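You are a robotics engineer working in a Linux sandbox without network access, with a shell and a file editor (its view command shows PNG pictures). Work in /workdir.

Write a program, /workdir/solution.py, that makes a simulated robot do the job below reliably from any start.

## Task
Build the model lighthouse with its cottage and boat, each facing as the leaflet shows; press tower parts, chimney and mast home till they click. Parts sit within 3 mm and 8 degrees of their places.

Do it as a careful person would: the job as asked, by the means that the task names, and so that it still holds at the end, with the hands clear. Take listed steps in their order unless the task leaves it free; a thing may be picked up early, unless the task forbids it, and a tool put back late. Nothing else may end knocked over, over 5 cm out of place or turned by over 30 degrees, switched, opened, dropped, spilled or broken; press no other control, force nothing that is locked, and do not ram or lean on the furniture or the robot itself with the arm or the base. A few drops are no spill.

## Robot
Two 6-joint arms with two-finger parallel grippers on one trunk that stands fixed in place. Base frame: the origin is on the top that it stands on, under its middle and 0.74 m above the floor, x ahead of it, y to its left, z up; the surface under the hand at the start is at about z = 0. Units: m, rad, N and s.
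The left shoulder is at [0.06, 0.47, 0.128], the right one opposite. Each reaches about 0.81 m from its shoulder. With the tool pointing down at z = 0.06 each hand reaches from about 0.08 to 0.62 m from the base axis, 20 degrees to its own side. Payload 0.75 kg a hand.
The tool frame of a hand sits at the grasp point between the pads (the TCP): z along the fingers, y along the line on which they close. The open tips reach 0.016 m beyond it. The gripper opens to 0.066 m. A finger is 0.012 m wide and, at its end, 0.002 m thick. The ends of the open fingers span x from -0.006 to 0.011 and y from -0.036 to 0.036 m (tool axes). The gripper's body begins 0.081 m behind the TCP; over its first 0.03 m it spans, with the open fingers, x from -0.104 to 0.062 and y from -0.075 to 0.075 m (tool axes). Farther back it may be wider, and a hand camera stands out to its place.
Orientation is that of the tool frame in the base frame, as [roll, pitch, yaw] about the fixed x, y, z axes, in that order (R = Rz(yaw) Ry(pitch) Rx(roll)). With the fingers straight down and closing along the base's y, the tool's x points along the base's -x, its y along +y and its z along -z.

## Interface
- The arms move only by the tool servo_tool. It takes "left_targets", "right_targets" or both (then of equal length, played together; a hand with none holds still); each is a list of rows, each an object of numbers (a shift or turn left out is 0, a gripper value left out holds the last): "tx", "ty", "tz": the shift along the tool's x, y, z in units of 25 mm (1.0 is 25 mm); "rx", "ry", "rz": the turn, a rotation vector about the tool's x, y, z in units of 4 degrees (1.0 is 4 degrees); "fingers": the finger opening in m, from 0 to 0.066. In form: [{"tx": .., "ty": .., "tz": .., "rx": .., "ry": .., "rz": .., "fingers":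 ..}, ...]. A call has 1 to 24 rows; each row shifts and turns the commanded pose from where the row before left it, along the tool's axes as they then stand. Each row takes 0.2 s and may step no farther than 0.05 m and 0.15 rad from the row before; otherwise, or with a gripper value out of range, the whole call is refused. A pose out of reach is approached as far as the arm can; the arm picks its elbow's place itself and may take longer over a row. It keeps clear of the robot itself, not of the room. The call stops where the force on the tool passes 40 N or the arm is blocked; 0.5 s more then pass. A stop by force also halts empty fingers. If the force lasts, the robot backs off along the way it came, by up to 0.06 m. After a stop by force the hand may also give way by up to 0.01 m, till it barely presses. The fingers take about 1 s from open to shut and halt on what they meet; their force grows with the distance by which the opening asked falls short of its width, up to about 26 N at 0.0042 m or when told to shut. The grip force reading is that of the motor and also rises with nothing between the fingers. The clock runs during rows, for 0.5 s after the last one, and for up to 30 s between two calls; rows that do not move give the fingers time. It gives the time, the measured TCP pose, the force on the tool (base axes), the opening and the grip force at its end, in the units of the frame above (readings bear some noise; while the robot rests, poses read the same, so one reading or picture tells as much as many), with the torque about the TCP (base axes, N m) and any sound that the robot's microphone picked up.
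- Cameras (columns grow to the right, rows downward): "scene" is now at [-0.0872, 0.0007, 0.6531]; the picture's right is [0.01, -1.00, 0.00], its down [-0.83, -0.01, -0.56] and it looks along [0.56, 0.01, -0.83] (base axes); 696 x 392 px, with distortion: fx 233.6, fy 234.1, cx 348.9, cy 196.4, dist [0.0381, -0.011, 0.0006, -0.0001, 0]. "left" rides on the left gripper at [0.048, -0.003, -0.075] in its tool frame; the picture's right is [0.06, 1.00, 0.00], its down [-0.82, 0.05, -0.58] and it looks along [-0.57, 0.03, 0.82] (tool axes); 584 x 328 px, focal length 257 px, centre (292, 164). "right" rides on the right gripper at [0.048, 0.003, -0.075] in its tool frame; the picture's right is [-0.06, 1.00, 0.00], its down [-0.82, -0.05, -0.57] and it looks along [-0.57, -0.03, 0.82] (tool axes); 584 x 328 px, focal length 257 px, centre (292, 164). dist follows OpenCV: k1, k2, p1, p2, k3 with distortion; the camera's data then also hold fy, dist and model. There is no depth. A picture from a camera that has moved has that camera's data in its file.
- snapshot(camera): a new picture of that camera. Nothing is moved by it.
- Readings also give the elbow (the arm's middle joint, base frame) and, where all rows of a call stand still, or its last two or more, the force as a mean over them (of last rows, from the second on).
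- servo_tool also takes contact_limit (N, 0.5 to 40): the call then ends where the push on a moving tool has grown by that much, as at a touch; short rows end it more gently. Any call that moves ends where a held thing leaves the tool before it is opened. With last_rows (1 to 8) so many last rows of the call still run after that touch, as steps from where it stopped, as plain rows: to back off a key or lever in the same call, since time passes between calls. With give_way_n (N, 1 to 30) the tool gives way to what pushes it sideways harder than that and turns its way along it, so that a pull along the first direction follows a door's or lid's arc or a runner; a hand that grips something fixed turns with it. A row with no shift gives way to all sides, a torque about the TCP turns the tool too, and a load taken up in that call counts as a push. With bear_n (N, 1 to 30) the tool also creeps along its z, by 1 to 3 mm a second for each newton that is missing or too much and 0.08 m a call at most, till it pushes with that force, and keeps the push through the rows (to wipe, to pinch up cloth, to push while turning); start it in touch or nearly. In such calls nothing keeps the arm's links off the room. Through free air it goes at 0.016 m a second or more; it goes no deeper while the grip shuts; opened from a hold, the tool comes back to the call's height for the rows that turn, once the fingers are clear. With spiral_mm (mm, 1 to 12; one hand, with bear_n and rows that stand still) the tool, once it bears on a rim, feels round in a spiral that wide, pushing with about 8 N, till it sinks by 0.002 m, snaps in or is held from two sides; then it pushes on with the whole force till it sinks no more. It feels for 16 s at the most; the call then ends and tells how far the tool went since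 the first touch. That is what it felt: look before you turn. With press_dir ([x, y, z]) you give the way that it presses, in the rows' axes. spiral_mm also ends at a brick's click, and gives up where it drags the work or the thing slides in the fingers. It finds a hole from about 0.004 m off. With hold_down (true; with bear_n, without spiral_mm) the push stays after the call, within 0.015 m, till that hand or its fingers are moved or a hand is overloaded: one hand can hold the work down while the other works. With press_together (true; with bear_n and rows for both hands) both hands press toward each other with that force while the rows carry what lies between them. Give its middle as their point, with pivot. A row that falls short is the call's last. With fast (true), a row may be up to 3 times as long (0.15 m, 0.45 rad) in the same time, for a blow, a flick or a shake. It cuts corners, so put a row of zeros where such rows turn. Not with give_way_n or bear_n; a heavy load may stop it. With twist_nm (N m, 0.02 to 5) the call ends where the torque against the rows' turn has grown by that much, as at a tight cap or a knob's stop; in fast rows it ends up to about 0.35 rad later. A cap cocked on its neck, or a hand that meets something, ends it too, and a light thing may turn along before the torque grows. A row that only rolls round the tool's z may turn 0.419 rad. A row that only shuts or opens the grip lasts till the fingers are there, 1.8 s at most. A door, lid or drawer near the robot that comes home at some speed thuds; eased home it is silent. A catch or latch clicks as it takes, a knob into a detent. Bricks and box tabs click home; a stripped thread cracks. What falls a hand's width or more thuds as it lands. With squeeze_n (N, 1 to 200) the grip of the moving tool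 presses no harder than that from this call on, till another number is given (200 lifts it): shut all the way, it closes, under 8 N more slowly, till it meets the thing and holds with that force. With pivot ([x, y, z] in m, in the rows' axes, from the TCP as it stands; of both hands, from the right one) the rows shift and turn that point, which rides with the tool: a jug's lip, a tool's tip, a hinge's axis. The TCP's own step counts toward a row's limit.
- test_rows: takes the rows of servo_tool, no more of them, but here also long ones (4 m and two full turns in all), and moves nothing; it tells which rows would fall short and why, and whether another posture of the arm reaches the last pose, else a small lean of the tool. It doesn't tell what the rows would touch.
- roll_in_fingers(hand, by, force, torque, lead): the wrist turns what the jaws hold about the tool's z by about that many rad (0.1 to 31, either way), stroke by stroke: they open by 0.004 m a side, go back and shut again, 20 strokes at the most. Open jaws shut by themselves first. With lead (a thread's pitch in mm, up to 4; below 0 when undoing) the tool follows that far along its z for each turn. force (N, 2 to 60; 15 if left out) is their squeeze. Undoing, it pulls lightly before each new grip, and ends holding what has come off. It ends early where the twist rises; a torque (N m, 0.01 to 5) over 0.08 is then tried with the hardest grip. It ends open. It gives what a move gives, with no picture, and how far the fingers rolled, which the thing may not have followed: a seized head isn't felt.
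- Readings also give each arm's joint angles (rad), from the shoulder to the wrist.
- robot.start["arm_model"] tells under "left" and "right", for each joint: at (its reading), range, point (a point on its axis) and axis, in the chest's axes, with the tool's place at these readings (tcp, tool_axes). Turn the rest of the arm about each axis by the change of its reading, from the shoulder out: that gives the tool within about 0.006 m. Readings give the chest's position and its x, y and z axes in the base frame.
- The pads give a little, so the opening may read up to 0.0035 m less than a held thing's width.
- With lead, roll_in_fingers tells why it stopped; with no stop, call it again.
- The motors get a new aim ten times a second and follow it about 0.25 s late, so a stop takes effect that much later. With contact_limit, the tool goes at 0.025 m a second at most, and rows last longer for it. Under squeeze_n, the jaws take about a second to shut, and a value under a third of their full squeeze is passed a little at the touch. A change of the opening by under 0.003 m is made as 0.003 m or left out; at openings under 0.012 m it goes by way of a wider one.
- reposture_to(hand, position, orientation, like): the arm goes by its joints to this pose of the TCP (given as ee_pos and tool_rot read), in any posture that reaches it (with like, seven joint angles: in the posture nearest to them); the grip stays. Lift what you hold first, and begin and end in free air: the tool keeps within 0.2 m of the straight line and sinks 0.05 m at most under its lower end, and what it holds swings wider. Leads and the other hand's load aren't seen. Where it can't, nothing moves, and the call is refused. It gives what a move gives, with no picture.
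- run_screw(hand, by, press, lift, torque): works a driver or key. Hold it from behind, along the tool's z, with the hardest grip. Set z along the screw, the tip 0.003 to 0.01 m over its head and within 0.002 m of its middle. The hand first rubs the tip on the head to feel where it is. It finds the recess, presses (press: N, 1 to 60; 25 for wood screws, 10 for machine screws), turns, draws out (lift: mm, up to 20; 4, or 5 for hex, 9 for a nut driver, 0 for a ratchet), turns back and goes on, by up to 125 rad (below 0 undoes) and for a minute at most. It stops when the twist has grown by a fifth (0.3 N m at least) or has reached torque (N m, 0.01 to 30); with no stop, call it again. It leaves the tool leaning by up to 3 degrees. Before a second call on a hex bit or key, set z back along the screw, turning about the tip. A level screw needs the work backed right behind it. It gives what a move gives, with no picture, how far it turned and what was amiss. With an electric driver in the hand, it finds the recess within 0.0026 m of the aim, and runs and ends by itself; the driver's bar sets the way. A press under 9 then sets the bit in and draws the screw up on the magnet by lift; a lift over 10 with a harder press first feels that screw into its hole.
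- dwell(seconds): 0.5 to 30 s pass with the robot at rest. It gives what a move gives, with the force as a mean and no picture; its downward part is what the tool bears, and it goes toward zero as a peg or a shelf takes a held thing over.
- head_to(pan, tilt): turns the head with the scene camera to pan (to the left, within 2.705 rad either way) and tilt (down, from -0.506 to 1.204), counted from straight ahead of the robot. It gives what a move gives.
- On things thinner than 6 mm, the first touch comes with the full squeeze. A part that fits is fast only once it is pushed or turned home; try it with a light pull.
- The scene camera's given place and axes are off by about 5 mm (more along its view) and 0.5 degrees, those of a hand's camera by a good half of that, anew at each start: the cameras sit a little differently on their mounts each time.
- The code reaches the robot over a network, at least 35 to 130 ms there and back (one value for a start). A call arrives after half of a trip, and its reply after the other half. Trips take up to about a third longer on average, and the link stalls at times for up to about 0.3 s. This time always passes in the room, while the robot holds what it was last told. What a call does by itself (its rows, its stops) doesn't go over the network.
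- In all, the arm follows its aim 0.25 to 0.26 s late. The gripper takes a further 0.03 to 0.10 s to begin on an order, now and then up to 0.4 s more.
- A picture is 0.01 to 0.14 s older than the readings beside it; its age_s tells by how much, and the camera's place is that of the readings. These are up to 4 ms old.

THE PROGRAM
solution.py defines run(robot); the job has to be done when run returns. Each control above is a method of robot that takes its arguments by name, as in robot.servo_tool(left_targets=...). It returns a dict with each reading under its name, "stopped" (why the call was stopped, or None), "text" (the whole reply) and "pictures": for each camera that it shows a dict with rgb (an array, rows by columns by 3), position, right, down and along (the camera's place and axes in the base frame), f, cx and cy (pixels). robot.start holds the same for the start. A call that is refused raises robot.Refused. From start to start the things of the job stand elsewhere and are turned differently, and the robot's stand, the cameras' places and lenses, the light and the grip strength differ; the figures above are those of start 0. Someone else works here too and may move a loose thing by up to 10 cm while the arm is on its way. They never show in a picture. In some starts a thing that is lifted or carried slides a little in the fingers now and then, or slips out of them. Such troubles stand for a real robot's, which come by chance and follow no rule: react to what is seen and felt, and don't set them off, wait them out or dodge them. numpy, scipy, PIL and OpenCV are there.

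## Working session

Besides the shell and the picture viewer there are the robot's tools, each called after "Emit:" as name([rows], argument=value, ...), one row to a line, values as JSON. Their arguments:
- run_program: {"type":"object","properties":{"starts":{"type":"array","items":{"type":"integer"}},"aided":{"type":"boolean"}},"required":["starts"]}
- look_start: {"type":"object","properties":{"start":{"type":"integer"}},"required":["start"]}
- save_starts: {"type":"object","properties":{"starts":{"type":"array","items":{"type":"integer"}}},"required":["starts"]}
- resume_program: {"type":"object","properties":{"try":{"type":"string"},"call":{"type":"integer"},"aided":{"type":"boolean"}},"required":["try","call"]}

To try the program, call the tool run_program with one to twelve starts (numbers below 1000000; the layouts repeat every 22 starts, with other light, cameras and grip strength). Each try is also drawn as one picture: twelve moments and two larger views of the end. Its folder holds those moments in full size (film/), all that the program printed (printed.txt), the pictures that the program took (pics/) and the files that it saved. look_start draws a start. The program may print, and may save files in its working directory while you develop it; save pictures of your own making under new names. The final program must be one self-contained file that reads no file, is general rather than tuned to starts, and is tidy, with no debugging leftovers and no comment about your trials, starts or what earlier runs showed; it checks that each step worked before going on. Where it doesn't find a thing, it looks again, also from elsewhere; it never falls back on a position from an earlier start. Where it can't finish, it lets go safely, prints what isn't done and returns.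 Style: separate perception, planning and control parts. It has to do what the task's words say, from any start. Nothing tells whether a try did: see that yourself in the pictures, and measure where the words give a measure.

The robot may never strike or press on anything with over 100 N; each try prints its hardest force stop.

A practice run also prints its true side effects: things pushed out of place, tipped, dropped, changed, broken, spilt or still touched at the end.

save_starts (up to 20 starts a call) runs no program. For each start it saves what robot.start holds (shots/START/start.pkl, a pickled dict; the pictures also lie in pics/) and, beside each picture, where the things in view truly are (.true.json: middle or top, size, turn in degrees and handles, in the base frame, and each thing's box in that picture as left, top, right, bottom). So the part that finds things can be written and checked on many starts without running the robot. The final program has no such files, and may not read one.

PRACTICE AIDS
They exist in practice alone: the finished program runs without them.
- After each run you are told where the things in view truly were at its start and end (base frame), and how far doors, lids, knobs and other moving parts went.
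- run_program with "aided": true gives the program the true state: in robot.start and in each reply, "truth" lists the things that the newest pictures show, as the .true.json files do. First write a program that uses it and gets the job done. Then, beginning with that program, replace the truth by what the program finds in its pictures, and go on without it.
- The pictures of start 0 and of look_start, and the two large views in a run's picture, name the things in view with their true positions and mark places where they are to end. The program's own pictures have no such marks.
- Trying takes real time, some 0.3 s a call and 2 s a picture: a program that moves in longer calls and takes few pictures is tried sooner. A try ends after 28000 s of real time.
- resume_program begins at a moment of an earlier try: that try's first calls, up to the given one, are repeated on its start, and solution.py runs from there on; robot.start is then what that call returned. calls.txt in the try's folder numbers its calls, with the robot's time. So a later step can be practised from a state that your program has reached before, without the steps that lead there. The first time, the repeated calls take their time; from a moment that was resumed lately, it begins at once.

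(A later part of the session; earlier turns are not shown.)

```bash
cd /workdir && cat src/55_world.py src/58_search.py
```

```text
# ======================================================================================
# Perception: the world
# ======================================================================================

def reading(reply, side):
    return frame(reply[side + "_ee_pos"], Rotation.from_euler("xyz", reply[side + "_tool_rot"]).as_matrix())


def joints_in(reply, side):
    """The joint angles; the pose is read more finely than the joints are."""
    coarse, fine = np.delete(reply[side + "_joint angles"], 2), backward(side, reading(reply, side))
    return fine if np.abs(fine - coarse).max() < 0.03 else coarse


@dataclass(eq=False)
class Shot:
    """A hand camera's picture with the state of its arm."""
    view: View
    side: str
    joints: np.ndarray
    qualities: dict = field(default_factory=dict)    # of the fit of each thing
    absent: list = field(default_factory=list)       # the things that should show plainly, but don't

    def sight(self, target):
        return unit(target - self.view.pose[:3, 3])


class Ground:
    """A map of the table: how far each place is from its edge, and from clutter that lies on it."""

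    CELL, CLUTTER_TOP = 0.005, 0.15

    def __init__(self):
        self.low = WORKSPACE[0] - WORKSPACE[1] - 0.2
        self.shape = np.rint(2 * (WORKSPACE[1] + 0.2) / self.CELL).astype(int)
        self.inland, self.room = np.ones(self.shape), np.ones(self.shape)

    def survey(self, view, things, middle):
        """Maps the table that has these things on it and reaches to the middle."""
        places = np.pad(np.moveaxis(np.indices(self.shape), 0, -1) * self.CELL + self.low, ((0, 0), (0, 0), (0, 1)))
        pixels = view.pixels(places)
        seen = view.lookup(view.usable, pixels)
        known = seen & view.lookup(view.cover([apply(thing.placed(), thing.kind.mesh.hull) for thing in things], 2), pixels)
        tones = view.lookup(view.tones(), pixels) - PALETTE["table"][:3]
        bare = opened(seen & (norm(tones / (0.12, 0.16, 1)) < 1), 3)
        regions = cv2.connectedComponents((bare | known).astype("u1"))[1]
        low = view.lookup(view.cover([apply(thing.placed(), thing.kind.mesh.hull) for thing in things if thing.kind.mesh.high[2] < 0.02]), pixels)
        cells = np.argwhere((regions == regions[self.cells(middle[None])]) & (bare | low))
        table = cv2.fillConvexPoly(np.zeros(self.shape, "u1"), cv2.convexHull(cells[:, ::-1].astype("i4")), 1)
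        self.inland = cv2.distanceTransform(table, cv2.DIST_L2, 5) * self.CELL
        own = (np.min([norm(places - SHOULDER[side]) for side in SIDES], 0) < 0.24) | (places[..., 0] < 0.15)
        clutter = opened((self.inland > 0) & seen & ~bare & ~known & ~own, 13)
        clutter |= np.abs(places[..., 1]) > WORKSPACE[1, 1] + 0.12
        self.room = np.minimum(cv2.distanceTransform((~clutter).astype("u1"), cv2.DIST_L2, 5) * self.CELL, 1)

    def cells(self, points):
        return tuple(np.clip(np.rint((points[:, :2] - self.low) / self.CELL).astype(int), 0, self.shape - 1).T)

    def distance(self, points):
        """How far points are from the table and the clutter on it."""
        return np.minimum(points[:, 2], np.hypot(self.room[self.cells(points)], np.maximum(points[:, 2] - self.CLUTTER_TOP, 0)))

    def firm(self, points, margin):
        return self.inland[self.cells(points)] > margin


def opened(mask, width):
    """The parts of a mask that are at least so many cells wide."""
    return cv2.morphologyEx(mask.astype("u1"), cv2.MORPH_OPEN, cv2.getStructuringElement(cv2.MORPH_ELLIPSE, (width, width))) > 0


class World:
    """What is known about the things on the table, the arms and their cameras."""

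    def __init__(self, start):
        self.belief, self.things, self.ground = Belief(), {}, Ground()
        self.tools = {side: Tool(self.belief, side, joints_in(start, side)) for side in SIDES}
        self.openings = {side: start[side + "_opening"] for side in SIDES}
        self.clicks = 0        # the joints that have snapped home and not popped out
        self.pops = 0          # the joints that have popped out since all were last shut
        self.mounts = {side: inverse(reading(start, side)) @ View(start["pictures"][side]).pose for side in SIDES}
        self.cameras = {side: Node(self.belief, self.mounts[side], MOUNT_DOUBT, self.tools[side]) for side in SIDES}

    def put(self, name, kind, pose, covariance, beside=None):
        """Enters a thing, or gives a known one a fresh place. The covariance may be relative to another node."""
        if name not in self.things:
            self.things[name] = Thing(self.belief, name, kind, pose, covariance)
        thing = self.things[name]
        thing.pose, thing.parent, thing.lost = pose if beside is None else inverse(beside.placed()) @ pose, beside, False
        self.belief.reset(thing.slots, np.zeros((6, 6)))
        self.belief.attach(thing, None, covariance)
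        return thing

    def loosen(self, thing, noise):
        """Allows for a thing having shifted by so much (base frame)."""
        self.belief.attach(thing, thing.parent, noise)

    def hear(self, reply):
        sounds = reply.get("heard") or ""
        self.clicks += sounds.count("snap") - sounds.count("pop")
        self.pops += sounds.count("pop")
        return reply

    def fitted(self):
        return [self.things[kind.name] for kind in PARTS if kind.name in self.things and self.things[kind.name].home]

    def undone(self, *more):
        """How many joints of the fitted pieces, and of any more, have yet to click."""
        return sum(thing.kind.clicks for thing in {*more, *self.fitted()}) - self.clicks

    def clicked(self, thing):
        return thing.kind.clicks and self.undone(thing) <= 0

    def present(self):
        return [thing for thing in self.things.values() if thing.known()]

    def knows(self, name):
        return name in self.things and self.things[name].known()

    def held(self, side):
        return [thing for thing in self.present() if thing.parent is self.tools[side]]

    def covered(self, thing):
        return any(other.parent is thing for other in self.present())

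    def near(self, place, reach):
        """The things within reach of a place, nearest first."""
        distances = {thing: norm(thing.middle() - place) - thing.kind.mesh.radius for thing in self.present()}
        return sorted((thing for thing in distances if distances[thing] < reach), key=distances.get)

    def seat(self, kind):
        """Where a piece belongs."""
        return self.things[kind.on].placed() @ frame(np.array(kind.seat) * MM)

    def own_seat(self, thing):
        """Of the poses in which a piece sits in its place, the one nearest to how it is turned now."""
        kind = thing.kind
        seats = self.seat(kind) @ frame(rotation=turn(2, np.arange(0, 360, 1 if kind.round else 360 / kind.fold) * DEG))
        if kind.reversible:
            seats = np.r_[seats, seats @ frame(2 * kind.mesh.middle, turn(1, np.pi))]
        return seats[(seats[:, :3, :3] * thing.placed()[:3, :3]).sum((1, 2)).argmax()]

    def misfit(self, thing):
        """How far the lower end of a piece is from its place, and how far the piece is tilted and turned."""
        place, seat = self.seat(thing.kind)[:3, 3], self.own_seat(thing)
        return np.r_[apply(thing.placed() @ inverse(seat), place) - place, difference(thing.placed(), seat)[3:]]

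    def sits(self, thing, height=2.6 * MM):
        """Whether a piece is on its peg, no more than so high over its place."""
        miss = self.misfit(thing)
        return norm(miss[:2]) < 2.8 * MM and miss[2] < height and norm(miss[3:5]) < 6 * DEG and abs(miss[5]) < 7.5 * DEG

    def on_peg(self, thing):
        return self.sits(thing, (thing.kind.depth - 2) * MM)

    def reseat(self, thing, height, covariance):
        """Supposes a piece to be at a height over its place."""
        support = self.things[thing.kind.on]
        thing.pose, thing.parent = inverse(support.placed()) @ shifted(self.own_seat(thing), UP * height), support
        thing.lost = False
        self.belief.reset(thing.slots, covariance)

    def floor(self, points):
        """The height of the table, tray or island under points."""
        heights = np.zeros(len(points))
        for thing in self.present():
            for pose, half, _ in thing.kind.solids if thing.kind.name in ("tray", "island") else ():
                inside = (np.abs(apply(inverse(thing.placed() @ pose), points)[:, :2]) < half[:2]).all(1)
                heights = np.maximum(heights, (pose[2, 3] + half[2]) * inside * (half[:2].min() > 0.02))
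        return heights

    def bodies(self, without=None):
        return [(thing.kind.mesh, thing.placed()) for thing in self.present() if thing is not without]

    def take(self, picture, side):
        """Makes a shot of a hand camera's picture, with the fingers masked."""
        view, tool = View(picture), self.tools[side]
        joints = backward(side, view.pose @ inverse(self.mounts[side]))
        if np.abs(joints - tool.joints).max() < 0.05:
            tool.note(joints)
        view.pose = self.cameras[side].placed()
        view.usable &= ~view.cover([apply(tool.placed(), cloud) for cloud in finger_hulls(self.openings[side])], 2)
        return Shot(view, side, tool.joints)

    def views(self, shots):
        """The views of shots, placed by what is now known about the arms."""
        for shot in shots:
            shot.view.pose = self.tools[shot.side].at(shot.joints) @ self.cameras[shot.side].pose
        return [shot.view for shot in shots]

    def match(self, view, camera, thing, slack=0):
        """Fits a thing in a view. Gives None if it is out of sight."""
        pose, matrix = self.belief.relative(thing, camera)
        bodies = [(thing.kind.mesh, pose)] + self.bodies(thing)
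        outline = view.outline(bodies)
        if outline is None or len(outline.points) * outline.gap < 30 or outline.share < 0.2:
            return None
        alike = 3 if thing.parent is camera.parent else 1    # the looks at a held piece share their errors
        prior = matrix @ self.belief.covariance @ matrix.T + alike * view.bias(thing.kind.mesh, pose, outline) + slack
        fit = register(view, bodies, prior, outline)
        if fit is None:
            return None
        colours = colour_match(view, [(thing.kind.mesh, fit.pose)] + bodies[1:])
        found = Match(matrix, prior, difference(fit.pose, pose), fit.information, fit.quality * min(colours / 0.45, 1),
                     outline.share)
        if surprise(found.step, prior) > 30:
            found.quality = 0.0
        return found

    def sight(self, shot, thing, slack=None):
        """Fits a thing in a shot and learns from it; slack is how far it may have been shifted since it was last seen.

        Gives the quality of the fit, or None if the thing is out of sight.
        """
        view, camera = shot.view, self.cameras[shot.side]
        view.pose = camera.placed()
        found = self.match(view, camera, thing)
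        if found is None:
            return None
        freer = None if slack is None else self.match(view, camera, thing, slack)
        if freer and freer.quality > max(found.quality - 0.03, GOOD_FIT) and surprise(freer.step, found.prior) > 14:
            self.loosen(thing, slack)
            found = self.match(view, camera, thing) or found
        if found.quality > GOOD_FIT:
            self.belief.absorb(found.matrix, found.prior, found.step, found.information)
            view.pose = camera.placed()
        shot.qualities[thing.name] = found.quality
        if found.quality < POOR_FIT and found.share > 0.45:
            shot.absent.append(thing)
        return found.quality


@dataclass
class Match:
    matrix: np.ndarray          # how the thing's pose, judged from the camera, depends on the state
    prior: np.ndarray
    step: np.ndarray            # from the expected pose to the one that fits
    information: np.ndarray
    quality: float
    share: float                # how much of the thing's edges is in sight


MOUNT_DOUBT = spread(1.6 * MM, 0.25 * DEG)
GOOD_FIT, POOR_FIT = 0.4, 0.25
# ======================================================================================
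# Perception: finding things whose place isn't known
# ======================================================================================

@dataclass(eq=False)
class Guess:
    kind: Kind
    pose: np.ndarray
    score: float
    level: bool = True    # it lies on level ground

    def doubt(self, shift, angle):
        return resting_doubt(self.kind, self.pose, shift, angle) if self.level else spread(shift + MM, angle)


def resting_doubt(kind, pose, shift, angle):
    """The covariance of a pose on level ground."""
    spins = kind.round and abs(pose[2, 2]) > 0.99
    return spread((shift, shift, 0.4 * MM), (0.15 * DEG, 0.15 * DEG, 0.1 * DEG if spins else angle))


def orientations(kind, rest, step):
    """A resting pose turned all round, with the piece's middle over the origin."""
    rest = shifted(rest, -apply(rest, kind.mesh.middle) * (1, 1, 0))
    upright = abs(rest[2, 2]) > 0.99
    angles = [0] if kind.round and upright else np.arange(0, 360 / (kind.fold if upright else 1 + kind.reversible), step)
    return frame(rotation=turn(2, np.array(angles) * DEG)) @ rest


def sampled(view, mask, seen, materials):
    """For points in a camera's frame: how much they look like the materials, and how much that counts."""
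    index = np.clip(np.rint(view.project(seen)), 0, view.size - 1).astype(int)
    weight = mask[index[..., 1], index[..., 0]] / np.maximum(norm(seen), 0.2) ** 2
    return view.likeness()[materials, index[..., 1], index[..., 0]], weight


def paint_scores(views, masks, mesh, pose, places):
    """How well the colours agree with a body in this pose, shifted to each of the places."""
    points, normals, paint = mesh.scatter(60)
    points, normals = apply(pose, points), normals @ pose[:3, :3].T
    total, weight = np.zeros(len(places)), np.full(len(places), 8.0)
    for view, mask in zip(views, masks):
        seen = apply(inverse(view.pose), places)[:, None] + points @ view.pose[:3, :3]
        likeness, shown = sampled(view, mask, seen, paint)
        shown *= np.maximum(-(unit(seen) * (normals @ view.pose[:3, :3])).sum(-1), 0)
        total += (shown * likeness).sum(1)
        weight += shown.sum(1)
    return total / weight


def blob_scores(views, masks, mesh, middles):
    """How much a small body's main colour shows at these points, and how much around them."""
    main = np.bincount(mesh.paint, mesh.areas).argmax()
    ring = turn(2, np.arange(6) * 60 * DEG)[:, 0] * (1.2 * mesh.radius + 3 * MM)
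    totals, weights = np.zeros((2, len(middles))), np.ones((2, len(middles)))
    for view, mask in zip(views, masks):
        seen = apply(inverse(view.pose), middles)
        likeness, shown = sampled(view, mask, seen, main)
        totals[0] += likeness * shown
        weights[0] += shown
        some = np.flatnonzero(shown)
        likeness, shown = sampled(view, mask, seen[some, None] + ring, main)
        totals[1, some] += (likeness * shown).sum(1)
        weights[1, some] += shown.sum(1)
    return totals / weights


def colour_peaks(world, views, masks, kind, poses, allowed, count):
    """The places on the ground where the colours suit a piece best, each as a score and the poses that suit it."""
    mesh, small = kind.mesh, not kind.large
    places = ground_grid(np.clip(mesh.radius / 8, 2.5 * MM, 20 * MM))
    places = places[allowed(places)]
    around = np.zeros(len(places))
    if small:
        places[:, 2] = world.floor(places)
        within, around = blob_scores(views, masks, mesh, places + apply(poses[0], mesh.middle))
        order = np.argsort(around - within)[:1200]
        order = order[within[order] - around[order] > 0.1]
        places, around = places[order], around[order]
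    if not len(places):
        return []
    scores, peaks = np.array([paint_scores(views, masks, mesh, pose, places) for pose in poses]) - 0.7 * around, []
    while len(peaks) < count and scores.max() > 0.15:
        near = norm(places - places[scores.max(0).argmax()]) < 0.8 * mesh.radius + 5 * MM
        local = np.where(near, scores, 0)
        best = [index for index in np.argsort(-local.max(1))[:8 if small else None] if local[index].max() > 0.75 * local.max()]
        peaks.append((local.max(), [shifted(poses[index], places[local[index].argmax()]) for index in best]))
        scores[:, near] = 0
    return peaks


def appraise(world, views, kind, poses, level):
    """Fits a piece from rough poses at one place, and judges it by edges and colours in all views."""
    others, mesh = world.bodies(), kind.mesh
    outlines = [(view, view.outline([(mesh, poses[0])] + others)) for view in views]
    weights = {view: outline.share ** 2 * np.sqrt(len(outline.points) * outline.gap)
               for view, outline in outlines if outline is not None and outline.share > 0.25}
    ranked = sorted(weights, key=weights.get, reverse=True)[:3]
    guesses = [Guess(kind, pose, 0.0, level) for pose in poses]
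    for rank, view in enumerate(ranked):
        for guess in guesses:
            bodies = [(mesh, guess.pose)] + others
            outline = view.outline(bodies)
            doubt = guess.doubt(3 * MM, 3 * DEG) if rank else guess.doubt(3 * MM + mesh.radius / 10, 9 * DEG)
            fit = None if outline is None else register(view, bodies, doubt, outline)
            if fit is not None:
                merit = fit.quality * np.sqrt(colour_match(view, [(mesh, fit.pose)] + others))
                guess.score += merit * weights[view] / sum(weights[view] for view in ranked)
                guess.pose = guess.pose if rank else fit.pose
        guesses = sorted(guesses, key=lambda guess: -guess.score)[:3]
    return guesses[0]


def guess_places(world, views, kind, resting, allowed, count=3, level=True):
    """The best few explanations of the views by a piece in one of these resting poses."""
    grounds = ("tray", "island") if kind.on and kind.name in world.things else ("tray",)
    known = [apply(thing.placed(), thing.kind.mesh.hull) for thing in world.present() if thing.kind.name not in grounds]
    masks = [view.usable & ~view.cover(known) for view in views]
    peaks = [peak for rest in resting for peak in colour_peaks(world, views, masks, kind, orientations(kind, rest, 20), allowed, count)]
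    guesses = [appraise(world, views, kind, poses, level) for _, poses in sorted(peaks, key=lambda peak: -peak[0])[:14]]
    return sorted(guesses, key=lambda guess: -guess.score)


def footprint(kind, pose):
    return cv2.convexHull(apply(pose, kind.mesh.hull)[:, :2].astype("f4") / MM)


def clashes(guess, thing):
    """Whether a guess takes up the ground that a known thing of its own sort stands on."""
    if thing.parent is not None or not (thing.kind.large if guess.kind.large else thing.kind.on):
        return False
    a, b = footprint(guess.kind, guess.pose), footprint(thing.kind, thing.placed())
    return cv2.intersectConvexConvex(a, b)[0] > 0.3 * min(cv2.contourArea(a), cv2.contourArea(b))


def first_rests(kind):
    """How a piece is laid out at first: upright, and one that tips easily also on its side."""
    return [shifted(rests(kind)[0], UP * 3 * MM * (kind.stand == "holder"))] + rests(kind)[1:] * (kind.name == "chimney")


def enter(world, guess):
    return world.put(guess.kind.name, guess.kind, guess.pose, guess.doubt(2 * MM, 5 * DEG), world.things["island"])


def identify(world, views, resting, allowed, thresholds):
    """Enters the missing pieces that the views show, the clearest first. Gives them with their scores."""
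    scores = {}
    for least in thresholds:
        guesses = [guess for kind in PARTS if not world.knows(kind.name)
                   for guess in guess_places(world, views, kind, resting(kind), lambda places: allowed(kind, places))]
        for guess in sorted(guesses, key=lambda guess: -guess.score):
            if guess.score > least and not world.knows(guess.kind.name) and not any(clashes(guess, thing) for thing in world.present()):
                scores[enter(world, guess)] = guess.score
    return scores


def recognise(world, views, thing, place):
    """Settles from close views how a piece lies at a place, trying the likely ways first. It is lost if it isn't there."""
    kind, thing.lost, best = thing.kind, True, Guess(thing.kind, None, 0.42)
    ways = [(first_rests(kind), True), (rests(kind), True), (tumbles(kind), False)]
    for resting, level in ways if len(views) > 1 else ways[:1]:
        guesses = guess_places(world, views, kind, resting, lambda places: norm((places - place)[:, :2]) < 0.03, 2, level)
        if guesses and guesses[0].score > best.score + 0.03:
            best = guesses[0]
        if best.score > 0.68:
            break
    if best.pose is not None:
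        enter(world, best)
    return best.score


def facings(world, views, thing):
    """The poses in which a piece shows much the same outline, and how well the colours in the views suit each."""
    kind, pose, others = thing.kind, thing.placed(), world.bodies(thing)
    poses = pose @ frame(rotation=turn(2, np.arange(kind.facings) * 2 * np.pi / kind.facings))
    scores = np.zeros(len(poses))
    for view in views:
        grids = [interior(view, [(kind.mesh, pose)] + others, 500) for pose in poses[[0, len(poses) // 2]]]
        pixels = np.vstack([grid[0] for grid in grids])
        if len(pixels) > 20:
            odds = np.log(np.array([likelihood(view.lookup(view.tones(), pixels), material) for material in range(len(MATERIALS))]) + 3)
            odds[0] = odds[:3].max(0)
            paints = np.array([view.cast([(kind.mesh, pose)], pixels)[2] for pose in poses])
            scores += odds[paints, np.arange(len(pixels))].sum(1) * grids[0][2] / 2
    return poses, scores - scores.max()
```

```bash
cd /workdir && cat src/60_room.py src/64_holds.py
```

```text
# ======================================================================================
# Planning: what is in the way
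# ======================================================================================

FAR = 0.04    # wider gaps aren't told apart
LEEWAY = np.array([0.1, 0.07, 0.1, 0.2, 0.08, 0.2])    # plans keep so far from the limits of the joints

# Balls that fill the links of an arm: x, y, z and radius
UPPER_BALLS = np.array([(0, 0, z, 28) for z in (100, 140, 180, 220, 255)] + [(0, 0, 290, 48), (60, 0, 300, 56)]) * MM
FORE_BALLS = np.array([(0, 0, 55, 45), (0, 0, 105, 34), (0, 0, 150, 34), (0, 0, 200, 38), (0, 0, 250, 38), (0, 0, 300, 42)]) * MM
HAND_BALLS = np.array([(0, 0, -165, 40), (0, 0, -130, 40), (-82, 0, -115, 32), (-50, 0, -122, 30)] + [
    (x, y * side, z, radius) for x, y, z, radius in ((46, 9, -90, 20), (0, 22, -105, 32), (0, 57, -98, 26))
    for side in (1, -1)]) * MM
FINGER_BALLS = np.array([(2.5 + x * side, y, z, radius) for side in (1, -1) for x, y, z, radius in (
    (5, 1, 15, 1), (5, 2, 9, 2.5), (5.5, 3.5, 0, 4), (6, 5.5, -12, 6), (7, 8, -27, 9), (8, 11, -45, 12), (8, 14, -65, 16))]) * MM


def hand_balls(opening):
    finger = FINGER_BALLS + (0, opening / 2, 0, 0)
    return np.vstack([HAND_BALLS, finger, finger * (1, -1, 1, 1)])


@lru_cache
def piece_balls(kind):
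    points = kind.mesh.scatter(50)[0]
    return np.c_[points, np.full(len(points), 0.15 * kind.mesh.radius)]


def carried(pose, balls):
    centres = apply(pose, balls[:, :3])
    return np.concatenate([centres, np.broadcast_to(balls[:, 3:], centres.shape[:-1] + (1,))], -1)


def arm_balls(tool, joints, hand):
    """The balls of an arm at these joint readings; hand are those that ride with the tool."""
    return np.concatenate([carried(link, balls) for link, balls in zip(tool.links_at(joints), (UPPER_BALLS, FORE_BALLS, hand))], -2)


def arm_solids(tool):
    upper, fore, hand = tool.links_at(tool.joints)
    return [block(70, 90, 0, 335, pose=upper), block(84, 100, -45, 340, radius=40, pose=fore),
            block(170, 150, -170, -70, (-20, 0), 40, hand), block(40, 100, -70, 18, pose=hand)]


class Room:
    """Everything that one arm has to keep clear of."""

    def __init__(self, world, without=(), arm=None):
        self.ground, self.groups = world.ground, []
        for thing in world.present():
            if thing not in without:
                self.add([(thing.placed() @ pose, half, radius) for pose, half, radius in thing.kind.solids])
        for shoulder in SHOULDER.values():
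            self.add([drum(110, 0, 90, shoulder[:2] / MM)])
        self.add([block(400, 500, 0, 900, (-180, 0))])
        if arm is not None:
            self.add(arm_solids(world.tools[arm]))

    def add(self, solids):
        middles = np.array([pose[:3, 3] for pose, _, _ in solids])
        extents = np.array([np.abs(pose[:3, :3]) @ half for pose, half, _ in solids])
        self.groups.append(((middles - extents).min(0), (middles + extents).max(0),
                            [(inverse(pose), half, radius) for pose, half, radius in solids]))

    def gaps(self, balls):
        """How far each ball is from the nearest obstacle."""
        points, radii = balls[..., :3].reshape(-1, 3), balls[..., 3].ravel()
        distances = np.minimum(self.ground.distance(points), FAR + radii)
        lows, highs = points.T - distances, points.T + distances
        for low, high, solids in self.groups:
            near = np.flatnonzero(((highs > low[:, None]) & (lows < high[:, None])).all(0))
            for to_solid, half, radius in solids if len(near) else ():
                outside = np.abs(apply(to_solid, points[near])) - half
                beside = norm(np.maximum(outside[:, :2] + radius, 0)) - radius
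                distances[near] = np.minimum(distances[near], np.hypot(np.maximum(beside, 0), np.maximum(outside[:, 2], 0)))
        return (distances - radii).reshape(balls.shape[:-1])


def riding_balls(world, side):
    """The balls of a hand as it is now, and of what it holds."""
    held = [carried(thing.pose, piece_balls(thing.kind)) for thing in world.held(side)]
    return np.vstack([hand_balls(world.openings[side]), *held])


def shortfall(value, wanted, span):
    return (np.maximum(wanted - value, 0) / span) ** 2


def strain(joints):
    """How awkward a posture is; infinite where it is too near the limits."""
    cost = (shortfall(joints[..., 2], 0.95, 0.3) + shortfall(joints[..., 4], 0.65, 0.25) + shortfall(-joints[..., 4], -1.7, 0.3)
            + 0.15 * joints[..., 3] ** 2 + 0.05 * joints[..., 5] ** 2)
    return np.where(((joints > LOWEST + LEEWAY) & (joints < HIGHEST - LEEWAY)).all(-1), cost, np.inf)


# ======================================================================================
# Planning: paths
# ======================================================================================

TRAVEL = np.array([0.5, 0.5, 0.4, 0.2, 0.2, 0.1])    # about so far the hand moves with each radian of a joint


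def between(start, end, step=0.012):
    return np.linspace(start, end, int(np.abs(end - start) @ TRAVEL / step) + 2)


def plan_path(world, side, goal, margin=0.02):
    """Joint angles to go through to reach the goal. The margin is kept except close to both ends."""
    tool, room, hand = world.tools[side], Room(world, world.held(side), OTHER[side]), riding_balls(world, side)
    ends = arm_balls(tool, np.array([tool.joints, goal]), hand)
    end_gaps = room.gaps(ends)

    def free(path):
        balls = arm_balls(tool, path, hand)
        needed = (end_gaps[:, None] + 0.25 * norm(balls[..., :3] - ends[:, None, :, :3])).min(0)
        return (room.gaps(balls) > np.minimum(needed, margin) - 2 * MM).all(1)

    if free(between(tool.joints, goal)).all():
        return [goal]
    random = np.random.default_rng(0)
    for scatter in (0.5, 1, 2):
        nodes = tool.joints + np.clip(random.uniform(-0.3, 1.3, (150, 1)), 0, 1) * (goal - tool.joints)
        nodes += scatter * random.random((150, 1)) * random.normal((0, -0.6, 0.2, 0, 0, 0), (0.25, 0.4, 0.5, 0.3, 0.4, 0.2), (150, 6))
        nodes = np.vstack([tool.joints, goal, nodes[within_range(nodes) & free(nodes)][:70]])
        lengths, checked = norm((nodes[:, None] - nodes) * TRAVEL) + 0.03, set()
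        for _ in range(400):
            total, next_node = dijkstra(lengths, indices=1, return_predecessors=True)
            if np.isinf(total[0]):
                break
            route = [0]
            while route[-1] != 1:
                route.append(next_node[route[-1]])
            for a, b in zip(route, route[1:]):
                if (a, b) not in checked and not free(between(nodes[a], nodes[b])).all():
                    lengths[a, b] = lengths[b, a] = np.inf
                    break
                checked.add((a, b))
            else:
                return list(nodes[route[1:]])
    if margin > 0.008:
        return plan_path(world, side, goal, margin / 2)
    raise Trouble(f"there is no free path for the {side} arm")


# ======================================================================================
# Planning: viewpoints
# ======================================================================================

CLEAR_RAY = np.array([-0.42, 0, 0.907])    # in the tool frame: along it the hand's camera looks out between open fingertips


def plan_view(world, sides, target, distance, merit, margin=0.025):
    """The arm and the joint angles for a look at a target; merit rates lines of sight. None if there is no way."""
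    azimuths, leans = np.meshgrid(np.arange(0, 360, 15) * DEG, np.arange(-40, 56, 7.5) * DEG)
    rotations = np.tile(leaning(azimuths.ravel(), leans.ravel()), (3, 1, 1))
    scales = np.repeat([1, 1.25, 1.6], azimuths.size)
    sights = rotations @ CLEAR_RAY
    eyes = target - sights * (distance * scales)[:, None]
    best = (np.inf, None)
    for side in sides:
        tool, room = world.tools[side], Room(world, world.held(side), OTHER[side] if world.held(OTHER[side]) else None)
        joints = tool.joints_for(frame(eyes - rotations @ world.mounts[side][:3, 3], rotations))
        cost = 0.3 * strain(joints) + 2 * (scales - 1) - merit(sights) + 0.5 * norm((joints - tool.joints) * TRAVEL)
        fit = np.flatnonzero(np.isfinite(cost))
        if len(fit):
            clear = room.gaps(arm_balls(tool, joints[fit], riding_balls(world, side))).min(1) > margin
            line = np.linspace(eyes[fit], target - sights[fit] * 0.06, 16, axis=1)
            hidden = room.gaps(np.pad(line, ((0, 0), (0, 0), (0, 1)), constant_values=0.008)).min(1) < 0
            cost = np.where(clear, cost[fit] + 3 * hidden, np.inf)
            if cost.min() < best[0]:
                best = (cost.min(), (side, joints[fit[cost.argmin()]]))
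    return best[1]
# ======================================================================================
# Planning: grasps and regrasps
# ======================================================================================

STIFFNESS = np.array([50, 370, 330, 40, 145, 40])   # of the joints, in N m / rad
PAD = np.array([2.5, 0, 16]) * MM                   # the middle of the fingers' ends in the tool frame
TIP_CORNERS = PAD + np.array([(-6, 0, 0), (6, 0, 0)]) * MM
CARRYING_LEAN, PRESSING_LEAN = 62 * DEG, 92 * DEG   # so far the fingers may lean from straight down
REGRASP = 4                                         # the cost of one more move


@dataclass(eq=False)
class Hold:
    """A way to grip a piece."""
    tool: np.ndarray        # in the piece's frame
    contact: np.ndarray     # likewise, midway between the pads
    width: float
    exact: bool             # the piece stays as it is when the fingers close
    cost: float


def level_from_above(upward, lean=CARRYING_LEAN):
    """Whether a tool points down enough and closes level; upward is the vertical in the tool's frame."""
    return (upward[..., 2] < -np.cos(lean)) & (np.abs(upward[..., 1]) < 0.14)


def hold_at(contact, rotation, bite, resting):
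    """The tool's pose with a contact so far behind the fingertips, raised to keep them off the ground in all resting poses."""
    tool = frame(contact - rotation @ (PAD - UP * bite), rotation)
    for rest in resting:
        if level_from_above(rest[2, :3] @ rotation):
            tool = shifted(tool, rest[2, :3] * max(2.2 * MM - apply(rest @ tool, TIP_CORNERS)[:, 2].min(), 0))
    return tool


@lru_cache
def exact_holds(kind):
    resting = [pose for rest in rests(kind) for pose in (spun(kind, rest) if abs(rest[2, 2]) < 0.97 else [rest])]
    return [Hold(hold_at(np.array(contact) * MM, rotation, bite * MM, resting), np.array(contact) * MM, width * MM, True, cost)
            for cost, grips in ((0, kind.grips), (2.5, kind.spare_grips)) for azimuth, width, contact, bite in grips
            for rotation in leaning(azimuth * DEG, np.arange(-180, 180, 5) * DEG)]


@lru_cache
def top_holds(kind):
    """Ways to press a piece with the lower corners of the fingertips on its top, in line with its axis."""
    width, contact = kind.top[0] * MM, UP * kind.top[1] * MM
    return [Hold(frame(contact - rotation @ TIP_CORNERS[int(lean > 0)], rotation), contact, width, True, 0)
            for azimuth, *_ in kind.grips for lean in np.r_[-60:-9:5, 10:61:5] for rotation in [leaning(azimuth * DEG, lean * DEG)]]


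def pinches(kind, pose):
    """Rough holds from all round, in the middle and at the near end, good enough to shift a piece on the ground."""
    pose, middle = spun(kind, pose)[0], np.array(kind.grips[0][2]) * MM
    rest, hull = shifted(pose, -UP * apply(pose, kind.mesh.hull)[:, 2].min()), kind.mesh.hull - middle
    holds = []
    for azimuth in np.arange(0, 360, 10) * DEG:
        ahead, across = turn(2, azimuth).T[:2] @ pose[:3, :3]
        width, near = 2 * np.abs(hull @ across).max(), (hull @ ahead).min() + 0.015
        for shift in ([0, near] if near < -0.005 else [0]) if width < WIDE_OPEN - 0.006 else []:
            contact = middle + shift * ahead
            holds += [Hold(hold_at(contact, rotation, 3 * MM, [rest]), contact, width, False, 1.5 - 60 * shift)
                      for rotation in pose[:3, :3].T @ leaning(azimuth, np.array([0, 20, 35, 42, 47, 50, 53, 56]) * DEG)]
    return holds


def opening_for(width, fitting=False):
    return min(width + (0.009 if fitting else 0.016), WIDE_OPEN)


def approach(kind, tool, fitting):
    """The shifts from a tool's pose at a piece to the station just over it, and to the one clear of it."""
    back = -tool[..., :3, 2]
    sideways = back[..., 2:] < np.cos(CARRYING_LEAN + 0.5 * DEG)
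    over = np.where(sideways, 0.03 * back, UP * ((kind.rise + 14) if fitting else 20) * MM)
    return over, over + np.where(sideways | fitting, 0.04 * back, 0.025 * back + 0.03 * UP)


def yielding(side, joints, force):
    """How far the joints give under a force that the fingertips exert."""
    matrix = jacobian(side, joints)
    torque = np.cross(forward(side, joints)[..., :3, :3] @ (PAD / 2), force)
    return ((matrix[..., :3, :] * force[:, None]).sum(-2) + (matrix[..., 3:, :] * torque[..., None]).sum(-2)) / STIFFNESS


def spun(kind, pose):
    """The poses of a piece that differ from this one only by its symmetry, as far as they suit a level grip."""
    if not kind.round:
        return pose @ frame(rotation=turn(2, np.arange(kind.fold) * 2 * np.pi / kind.fold))
    angles = np.arange(0, 360, 10) * DEG if abs(pose[2, 2]) > 0.97 else np.arctan2(pose[2, 1], pose[2, 0]) + np.array([0, np.pi])
    poses = pose @ frame(rotation=turn(2, angles))
    if kind.reversible and pose[2, 2] < 0.97:
        return np.r_[poses, poses @ frame(2 * kind.mesh.middle, turn(1, np.pi))]
    return poses


@dataclass
class Move:
    """One arm takes a piece from where it is and puts it elsewhere."""
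    thing: Thing
    side: str
    hold: Hold
    source: np.ndarray      # the poses of the piece; a round one is turned about its axis to suit the hold
    target: np.ndarray
    final: bool             # the target is its seat


class Station:
    """A place where a piece is picked up or put down, fitted or only pressed, with the cost for each arm and hold."""

    def __init__(self, world, thing, holds, pose, fitting=False, pressing=False):
        self.world, self.thing, self.holds, self.checked = world, thing, holds, False
        self.fitting, self.pressing = fitting, pressing
        self.poses = spun(thing.kind, pose)
        held, exact = np.array([hold.tool for hold in holds]), np.array([hold.exact for hold in holds])
        as_it_lies = (self.poses[:, 2, :3] @ spun(thing.kind, thing.placed())[0, 2, :3] > 0.99) & (not fitting)
        level = level_from_above(self.poses[:, 2, :3] @ held[:, :3, :3], PRESSING_LEAN if pressing else CARRYING_LEAN)
        self.hold, self.spin = np.nonzero(level & (exact[:, None] | as_it_lies))
        self.tools = self.poses[self.spin] @ held[self.hold]
        self.shifts = [0 * UP, *approach(thing.kind, self.tools, fitting)]
        self.joints = {side: np.array([world.tools[side].joints_for(shifted(self.tools, shift)) for shift in self.shifts])
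                       for side in SIDES}
        self.costs = {side: self.posture_costs(side) + np.array([hold.cost for hold in holds])[self.hold] for side in SIDES}

    def posture_costs(self, side):
        joints = self.joints[side]
        lean = np.arctan2(-self.tools[:, 2, 0], -self.tools[:, 2, 2])
        cost = strain(joints).max(0) + np.where(np.ptp(joints, axis=0).max(1) < 0.9, 0, np.inf)
        if self.pressing:
            cost += (lean / (50 * DEG)) ** 2 + 2 * (lean > CARRYING_LEAN)
        else:
            cost += ((lean - 22 * DEG) / ((30 if self.fitting else 50) * DEG)) ** 2
        if (self.fitting or self.pressing) and self.thing.kind.clicks:
            cost += (norm(yielding(side, joints[0], -20 * UP)) / 0.045) ** 2
        return np.where(np.isfinite(cost), cost, np.inf)

    def check(self, least=0.0):
        """Adds the cost of coming close to other things; gaps under the least aren't allowed."""
        room, widths = Room(self.world, without=[self.thing]), np.array([hold.width for hold in self.holds])[self.hold].round(3)
        for side in SIDES:
            for width in np.unique(widths[np.isfinite(self.costs[side])]):
                some = np.flatnonzero(np.isfinite(self.costs[side]) & (widths == width))
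                joints = self.joints[side][:, some]
                hand = np.vstack([hand_balls(opening_for(width, self.fitting)), hand_balls(width)[len(HAND_BALLS):]])
                balls = arm_balls(self.world.tools[side], np.r_[joints, [joints[1:].mean(0)]], hand)
                gaps = room.gaps(balls).min(0)
                wanted = 3 * MM + 0.35 * balls[0, ..., 3]
                lifted = carried(shifted(self.poses[self.spin[some]], self.shifts[2][some]), piece_balls(self.thing.kind))
                load = FAR if self.pressing else room.gaps(lifted).min(1)
                self.costs[side][some] += np.where((gaps.min(1) > least) & (load > 0), shortfall(gaps, wanted, wanted).sum(1)
                                                   + shortfall(load, 0.015, 0.015), np.inf)
        self.checked = True

    def table(self):
        """The least cost for each arm and hold."""
        table = np.full((2, len(self.holds)), np.inf)
        for row, side in zip(table, SIDES):
            np.minimum.at(row, self.hold, self.costs[side])
        return table.ravel()

    def pose_for(self, side, hold):
        return self.poses[self.spin[np.where(self.hold == hold, self.costs[side], np.inf).argmin()]]


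def free_spots(world, thing, count=14):
    """Level places on the table and the trays, spread over the arms' reach, where a piece can be put with room around it."""
    places, radius = ground_grid(0.01), thing.kind.mesh.radius
    reaches = np.array([norm((places - SHOULDER[side])[:, :2]) for side in SIDES])
    keep = world.ground.firm(places, radius + 0.04) & (reaches.min(0) > 0.33) & (reaches.min(0) < 0.7) & (places[:, 0] > 0.22)
    places, shared = places[keep], reaches.max(0)[keep] < 0.72
    places[:, 2] = world.floor(places)
    room = Room(world, without=[thing])
    ring = np.c_[turn(2, np.arange(12) * 30 * DEG)[:, 0] * (radius + 0.008), np.full(12, MM)]
    even = room.gaps(carried(frame(places + 0.008 * UP), np.r_[ring, ring * (0.5, 0.5, 1, 1)])).min(1) > 0.006
    even &= np.ptp(world.floor((places[:, None] + ring[:, :3]).reshape(-1, 3)).reshape(len(places), -1), axis=1) == 0
    even &= places[:, 2] < SEA_TOP * MM / 2
    places, shared = places[even], shared[even]
    space = room.gaps(carried(frame(places + 0.03 * UP), ring * (1.5, 1.5, 1, 0))).mean(1)
    spots, apart = [], np.full(len(places), 0.15)
    while len(spots) < count and len(places) and apart.max() > 0.02:
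        spots.append(places[(apart * (1 + shared) * space ** 2).argmax()])
        apart = np.minimum(apart, norm(places - spots[-1]))
    return spots


def spare_stations(world, thing, holds, resting, suitable=lambda spot: True):
    return [Station(world, thing, holds, shifted(pose, spot)) for spot in filter(suitable, free_spots(world, thing))
            for rest in resting for pose in orientations(thing.kind, rest, 30)]


def nearest_rest(kind, pose):
    """The resting pose that has the same side down as this pose."""
    return max(rests(kind), key=lambda rest: -abs(rest[2, 2] - pose[2, 2]) if kind.round else rest[2, :3] @ pose[2, :3])


def first_move(source, ways, goals, penalties=0):
    """The cost and the first move of the cheapest chain from the source, maybe by way of other stations, to one of the goals."""
    stations = [source, *ways, *goals]
    tables = np.array([station.table() for station in stations]) + penalties
    while True:
        to_go = np.where(np.arange(len(stations)) > len(ways), 0, np.inf)
        for _ in range(4):
            to_go = np.minimum(to_go, REGRASP + (tables + (tables + to_go[:, None]).min(0)).min(1))
        if np.isinf(to_go[0]):
            return np.inf, None
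        holds, chain, onward = [], [0], (tables + to_go[:, None]).min(0)
        while to_go[chain[-1]]:
            holds.append((tables[chain[-1]] + onward).argmin())
            chain.append((tables[:, holds[-1]] + to_go).argmin())
        unchecked = [index for index in chain if not stations[index].checked]
        if not unchecked:
            side, hold = divmod(holds[0], len(source.holds))
            side, target = SIDES[side], stations[chain[1]]
            return to_go[0], Move(source.thing, side, source.holds[hold], source.pose_for(side, hold),
                                  target.pose_for(side, hold), target.fitting)
        for index in unchecked:
            stations[index].check()
            tables[index] = stations[index].table() + penalties


def shunned(holds, failed):
    """Extra costs for the holds that are like those of moves that have failed."""
    axes = np.array([hold.tool[:3, 2] for hold in holds])
    costs = np.zeros((len(SIDES), len(holds)))
    for move in failed:
        costs[SIDES.index(move.side)] += 1.5 * (axes @ move.hold.tool[:3, 2] > 0.99)
    return costs.ravel()


def stable_rests(kind):
    """The resting poses in which a piece can be left; the beacon stands upright only in its holder."""
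    return rests(kind)[1:2] if kind.stand == "holder" else [
        rest for rest in rests(kind) if (np.abs(np.abs(rest[2, :3]).max() - 1) < 0.01 and not (kind.lathed and rest[2, 2] < -0.9))]


def move_to_seat(world, thing, failed):
    """The next move that brings a piece toward its seat: straight there, or to another place if no one hold does well.

    A piece whose facing matters is first stood up, so that it can be seen.
    """
    kind, pose, holds = thing.kind, thing.placed(), exact_holds(thing.kind)

    def goals():
        if kind.facings > 1 and not thing.upright() and not world.on_peg(thing):
            return spare_stations(world, thing, holds, rests(kind)[:1])
        return [Station(world, thing, holds, world.seat(kind), True)]

    cost, move = first_move(Station(world, thing, holds, pose), [], goals(), shunned(holds, failed))
    if cost < 2 * REGRASP + 3 or world.on_peg(thing):
        return move
    holds, resting = holds + pinches(kind, pose), stable_rests(kind)
    ways = spare_stations(world, thing, holds, resting[:1] if thing.upright() else resting)
    return first_move(Station(world, thing, holds, pose), ways, goals(), shunned(holds, failed))[1]


def move_aside(world, thing, place):
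    """A move that takes a piece well away from a place."""
    holds = exact_holds(thing.kind)
    goals = spare_stations(world, thing, holds, [nearest_rest(thing.kind, thing.placed())], lambda spot: norm(spot - place) > 0.24)
    return first_move(Station(world, thing, holds, thing.placed()), [], goals)[1]


def plan_move(world, thing, failed=()):
    """The next move for a piece; if it can't be reached, one that takes a loose piece out of the way."""
    move, place = move_to_seat(world, thing, failed), thing.middle()
    for other in world.near(place, 0.22):
        if move is None and other is not thing and other.kind.on and other.parent is None:
            other.lost = True
            helps = move_to_seat(world, thing, failed) is not None
            other.lost = False
            move = move_aside(world, other, place) if helps else None
    if move is None:
        raise Trouble(f"no arm can bring the {thing.name} to its place")
    return move


def plan_press(world, thing, holds, failed=()):
    """The best of these holds on a piece that is on its peg, or None."""
    station = Station(world, thing, holds, thing.placed(), pressing=True)
    station.check()
    costs = station.table() + shunned(holds, failed)
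    if np.isinf(costs.min()):
        return None
    side, hold = divmod(costs.argmin(), len(holds))
    pose = station.pose_for(SIDES[side], hold)
    return Move(thing, SIDES[side], holds[hold], pose, pose, True)


def plan_onward(world, move, seat):
    """The rest of a move, with the piece just as the fingers now have it: to its seat if wanted and possible, else to the ground."""
    thing, side = move.thing, move.side
    hold = Hold(inverse(thing.pose), move.hold.contact, move.hold.width, True, 0)
    for resting in [None] * seat + [stable_rests(thing.kind)[:1], rests(thing.kind), [thing.placed()]]:
        stations = [Station(world, thing, [hold], world.seat(thing.kind), True)] if resting is None else spare_stations(
            world, thing, [hold], [lying(thing.kind, -rest[2, :3]) for rest in resting])
        for station in stations:
            station.check(-3 * MM)
        best = min(stations, key=lambda station: station.costs[side].min(initial=np.inf), default=None)
        if best and np.isfinite(best.costs[side].min(initial=np.inf)):
            return Move(thing, side, hold, move.source, best.pose_for(side, 0), best.fitting)
    raise Trouble(f"there is no place to put the {thing.name} down")
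```

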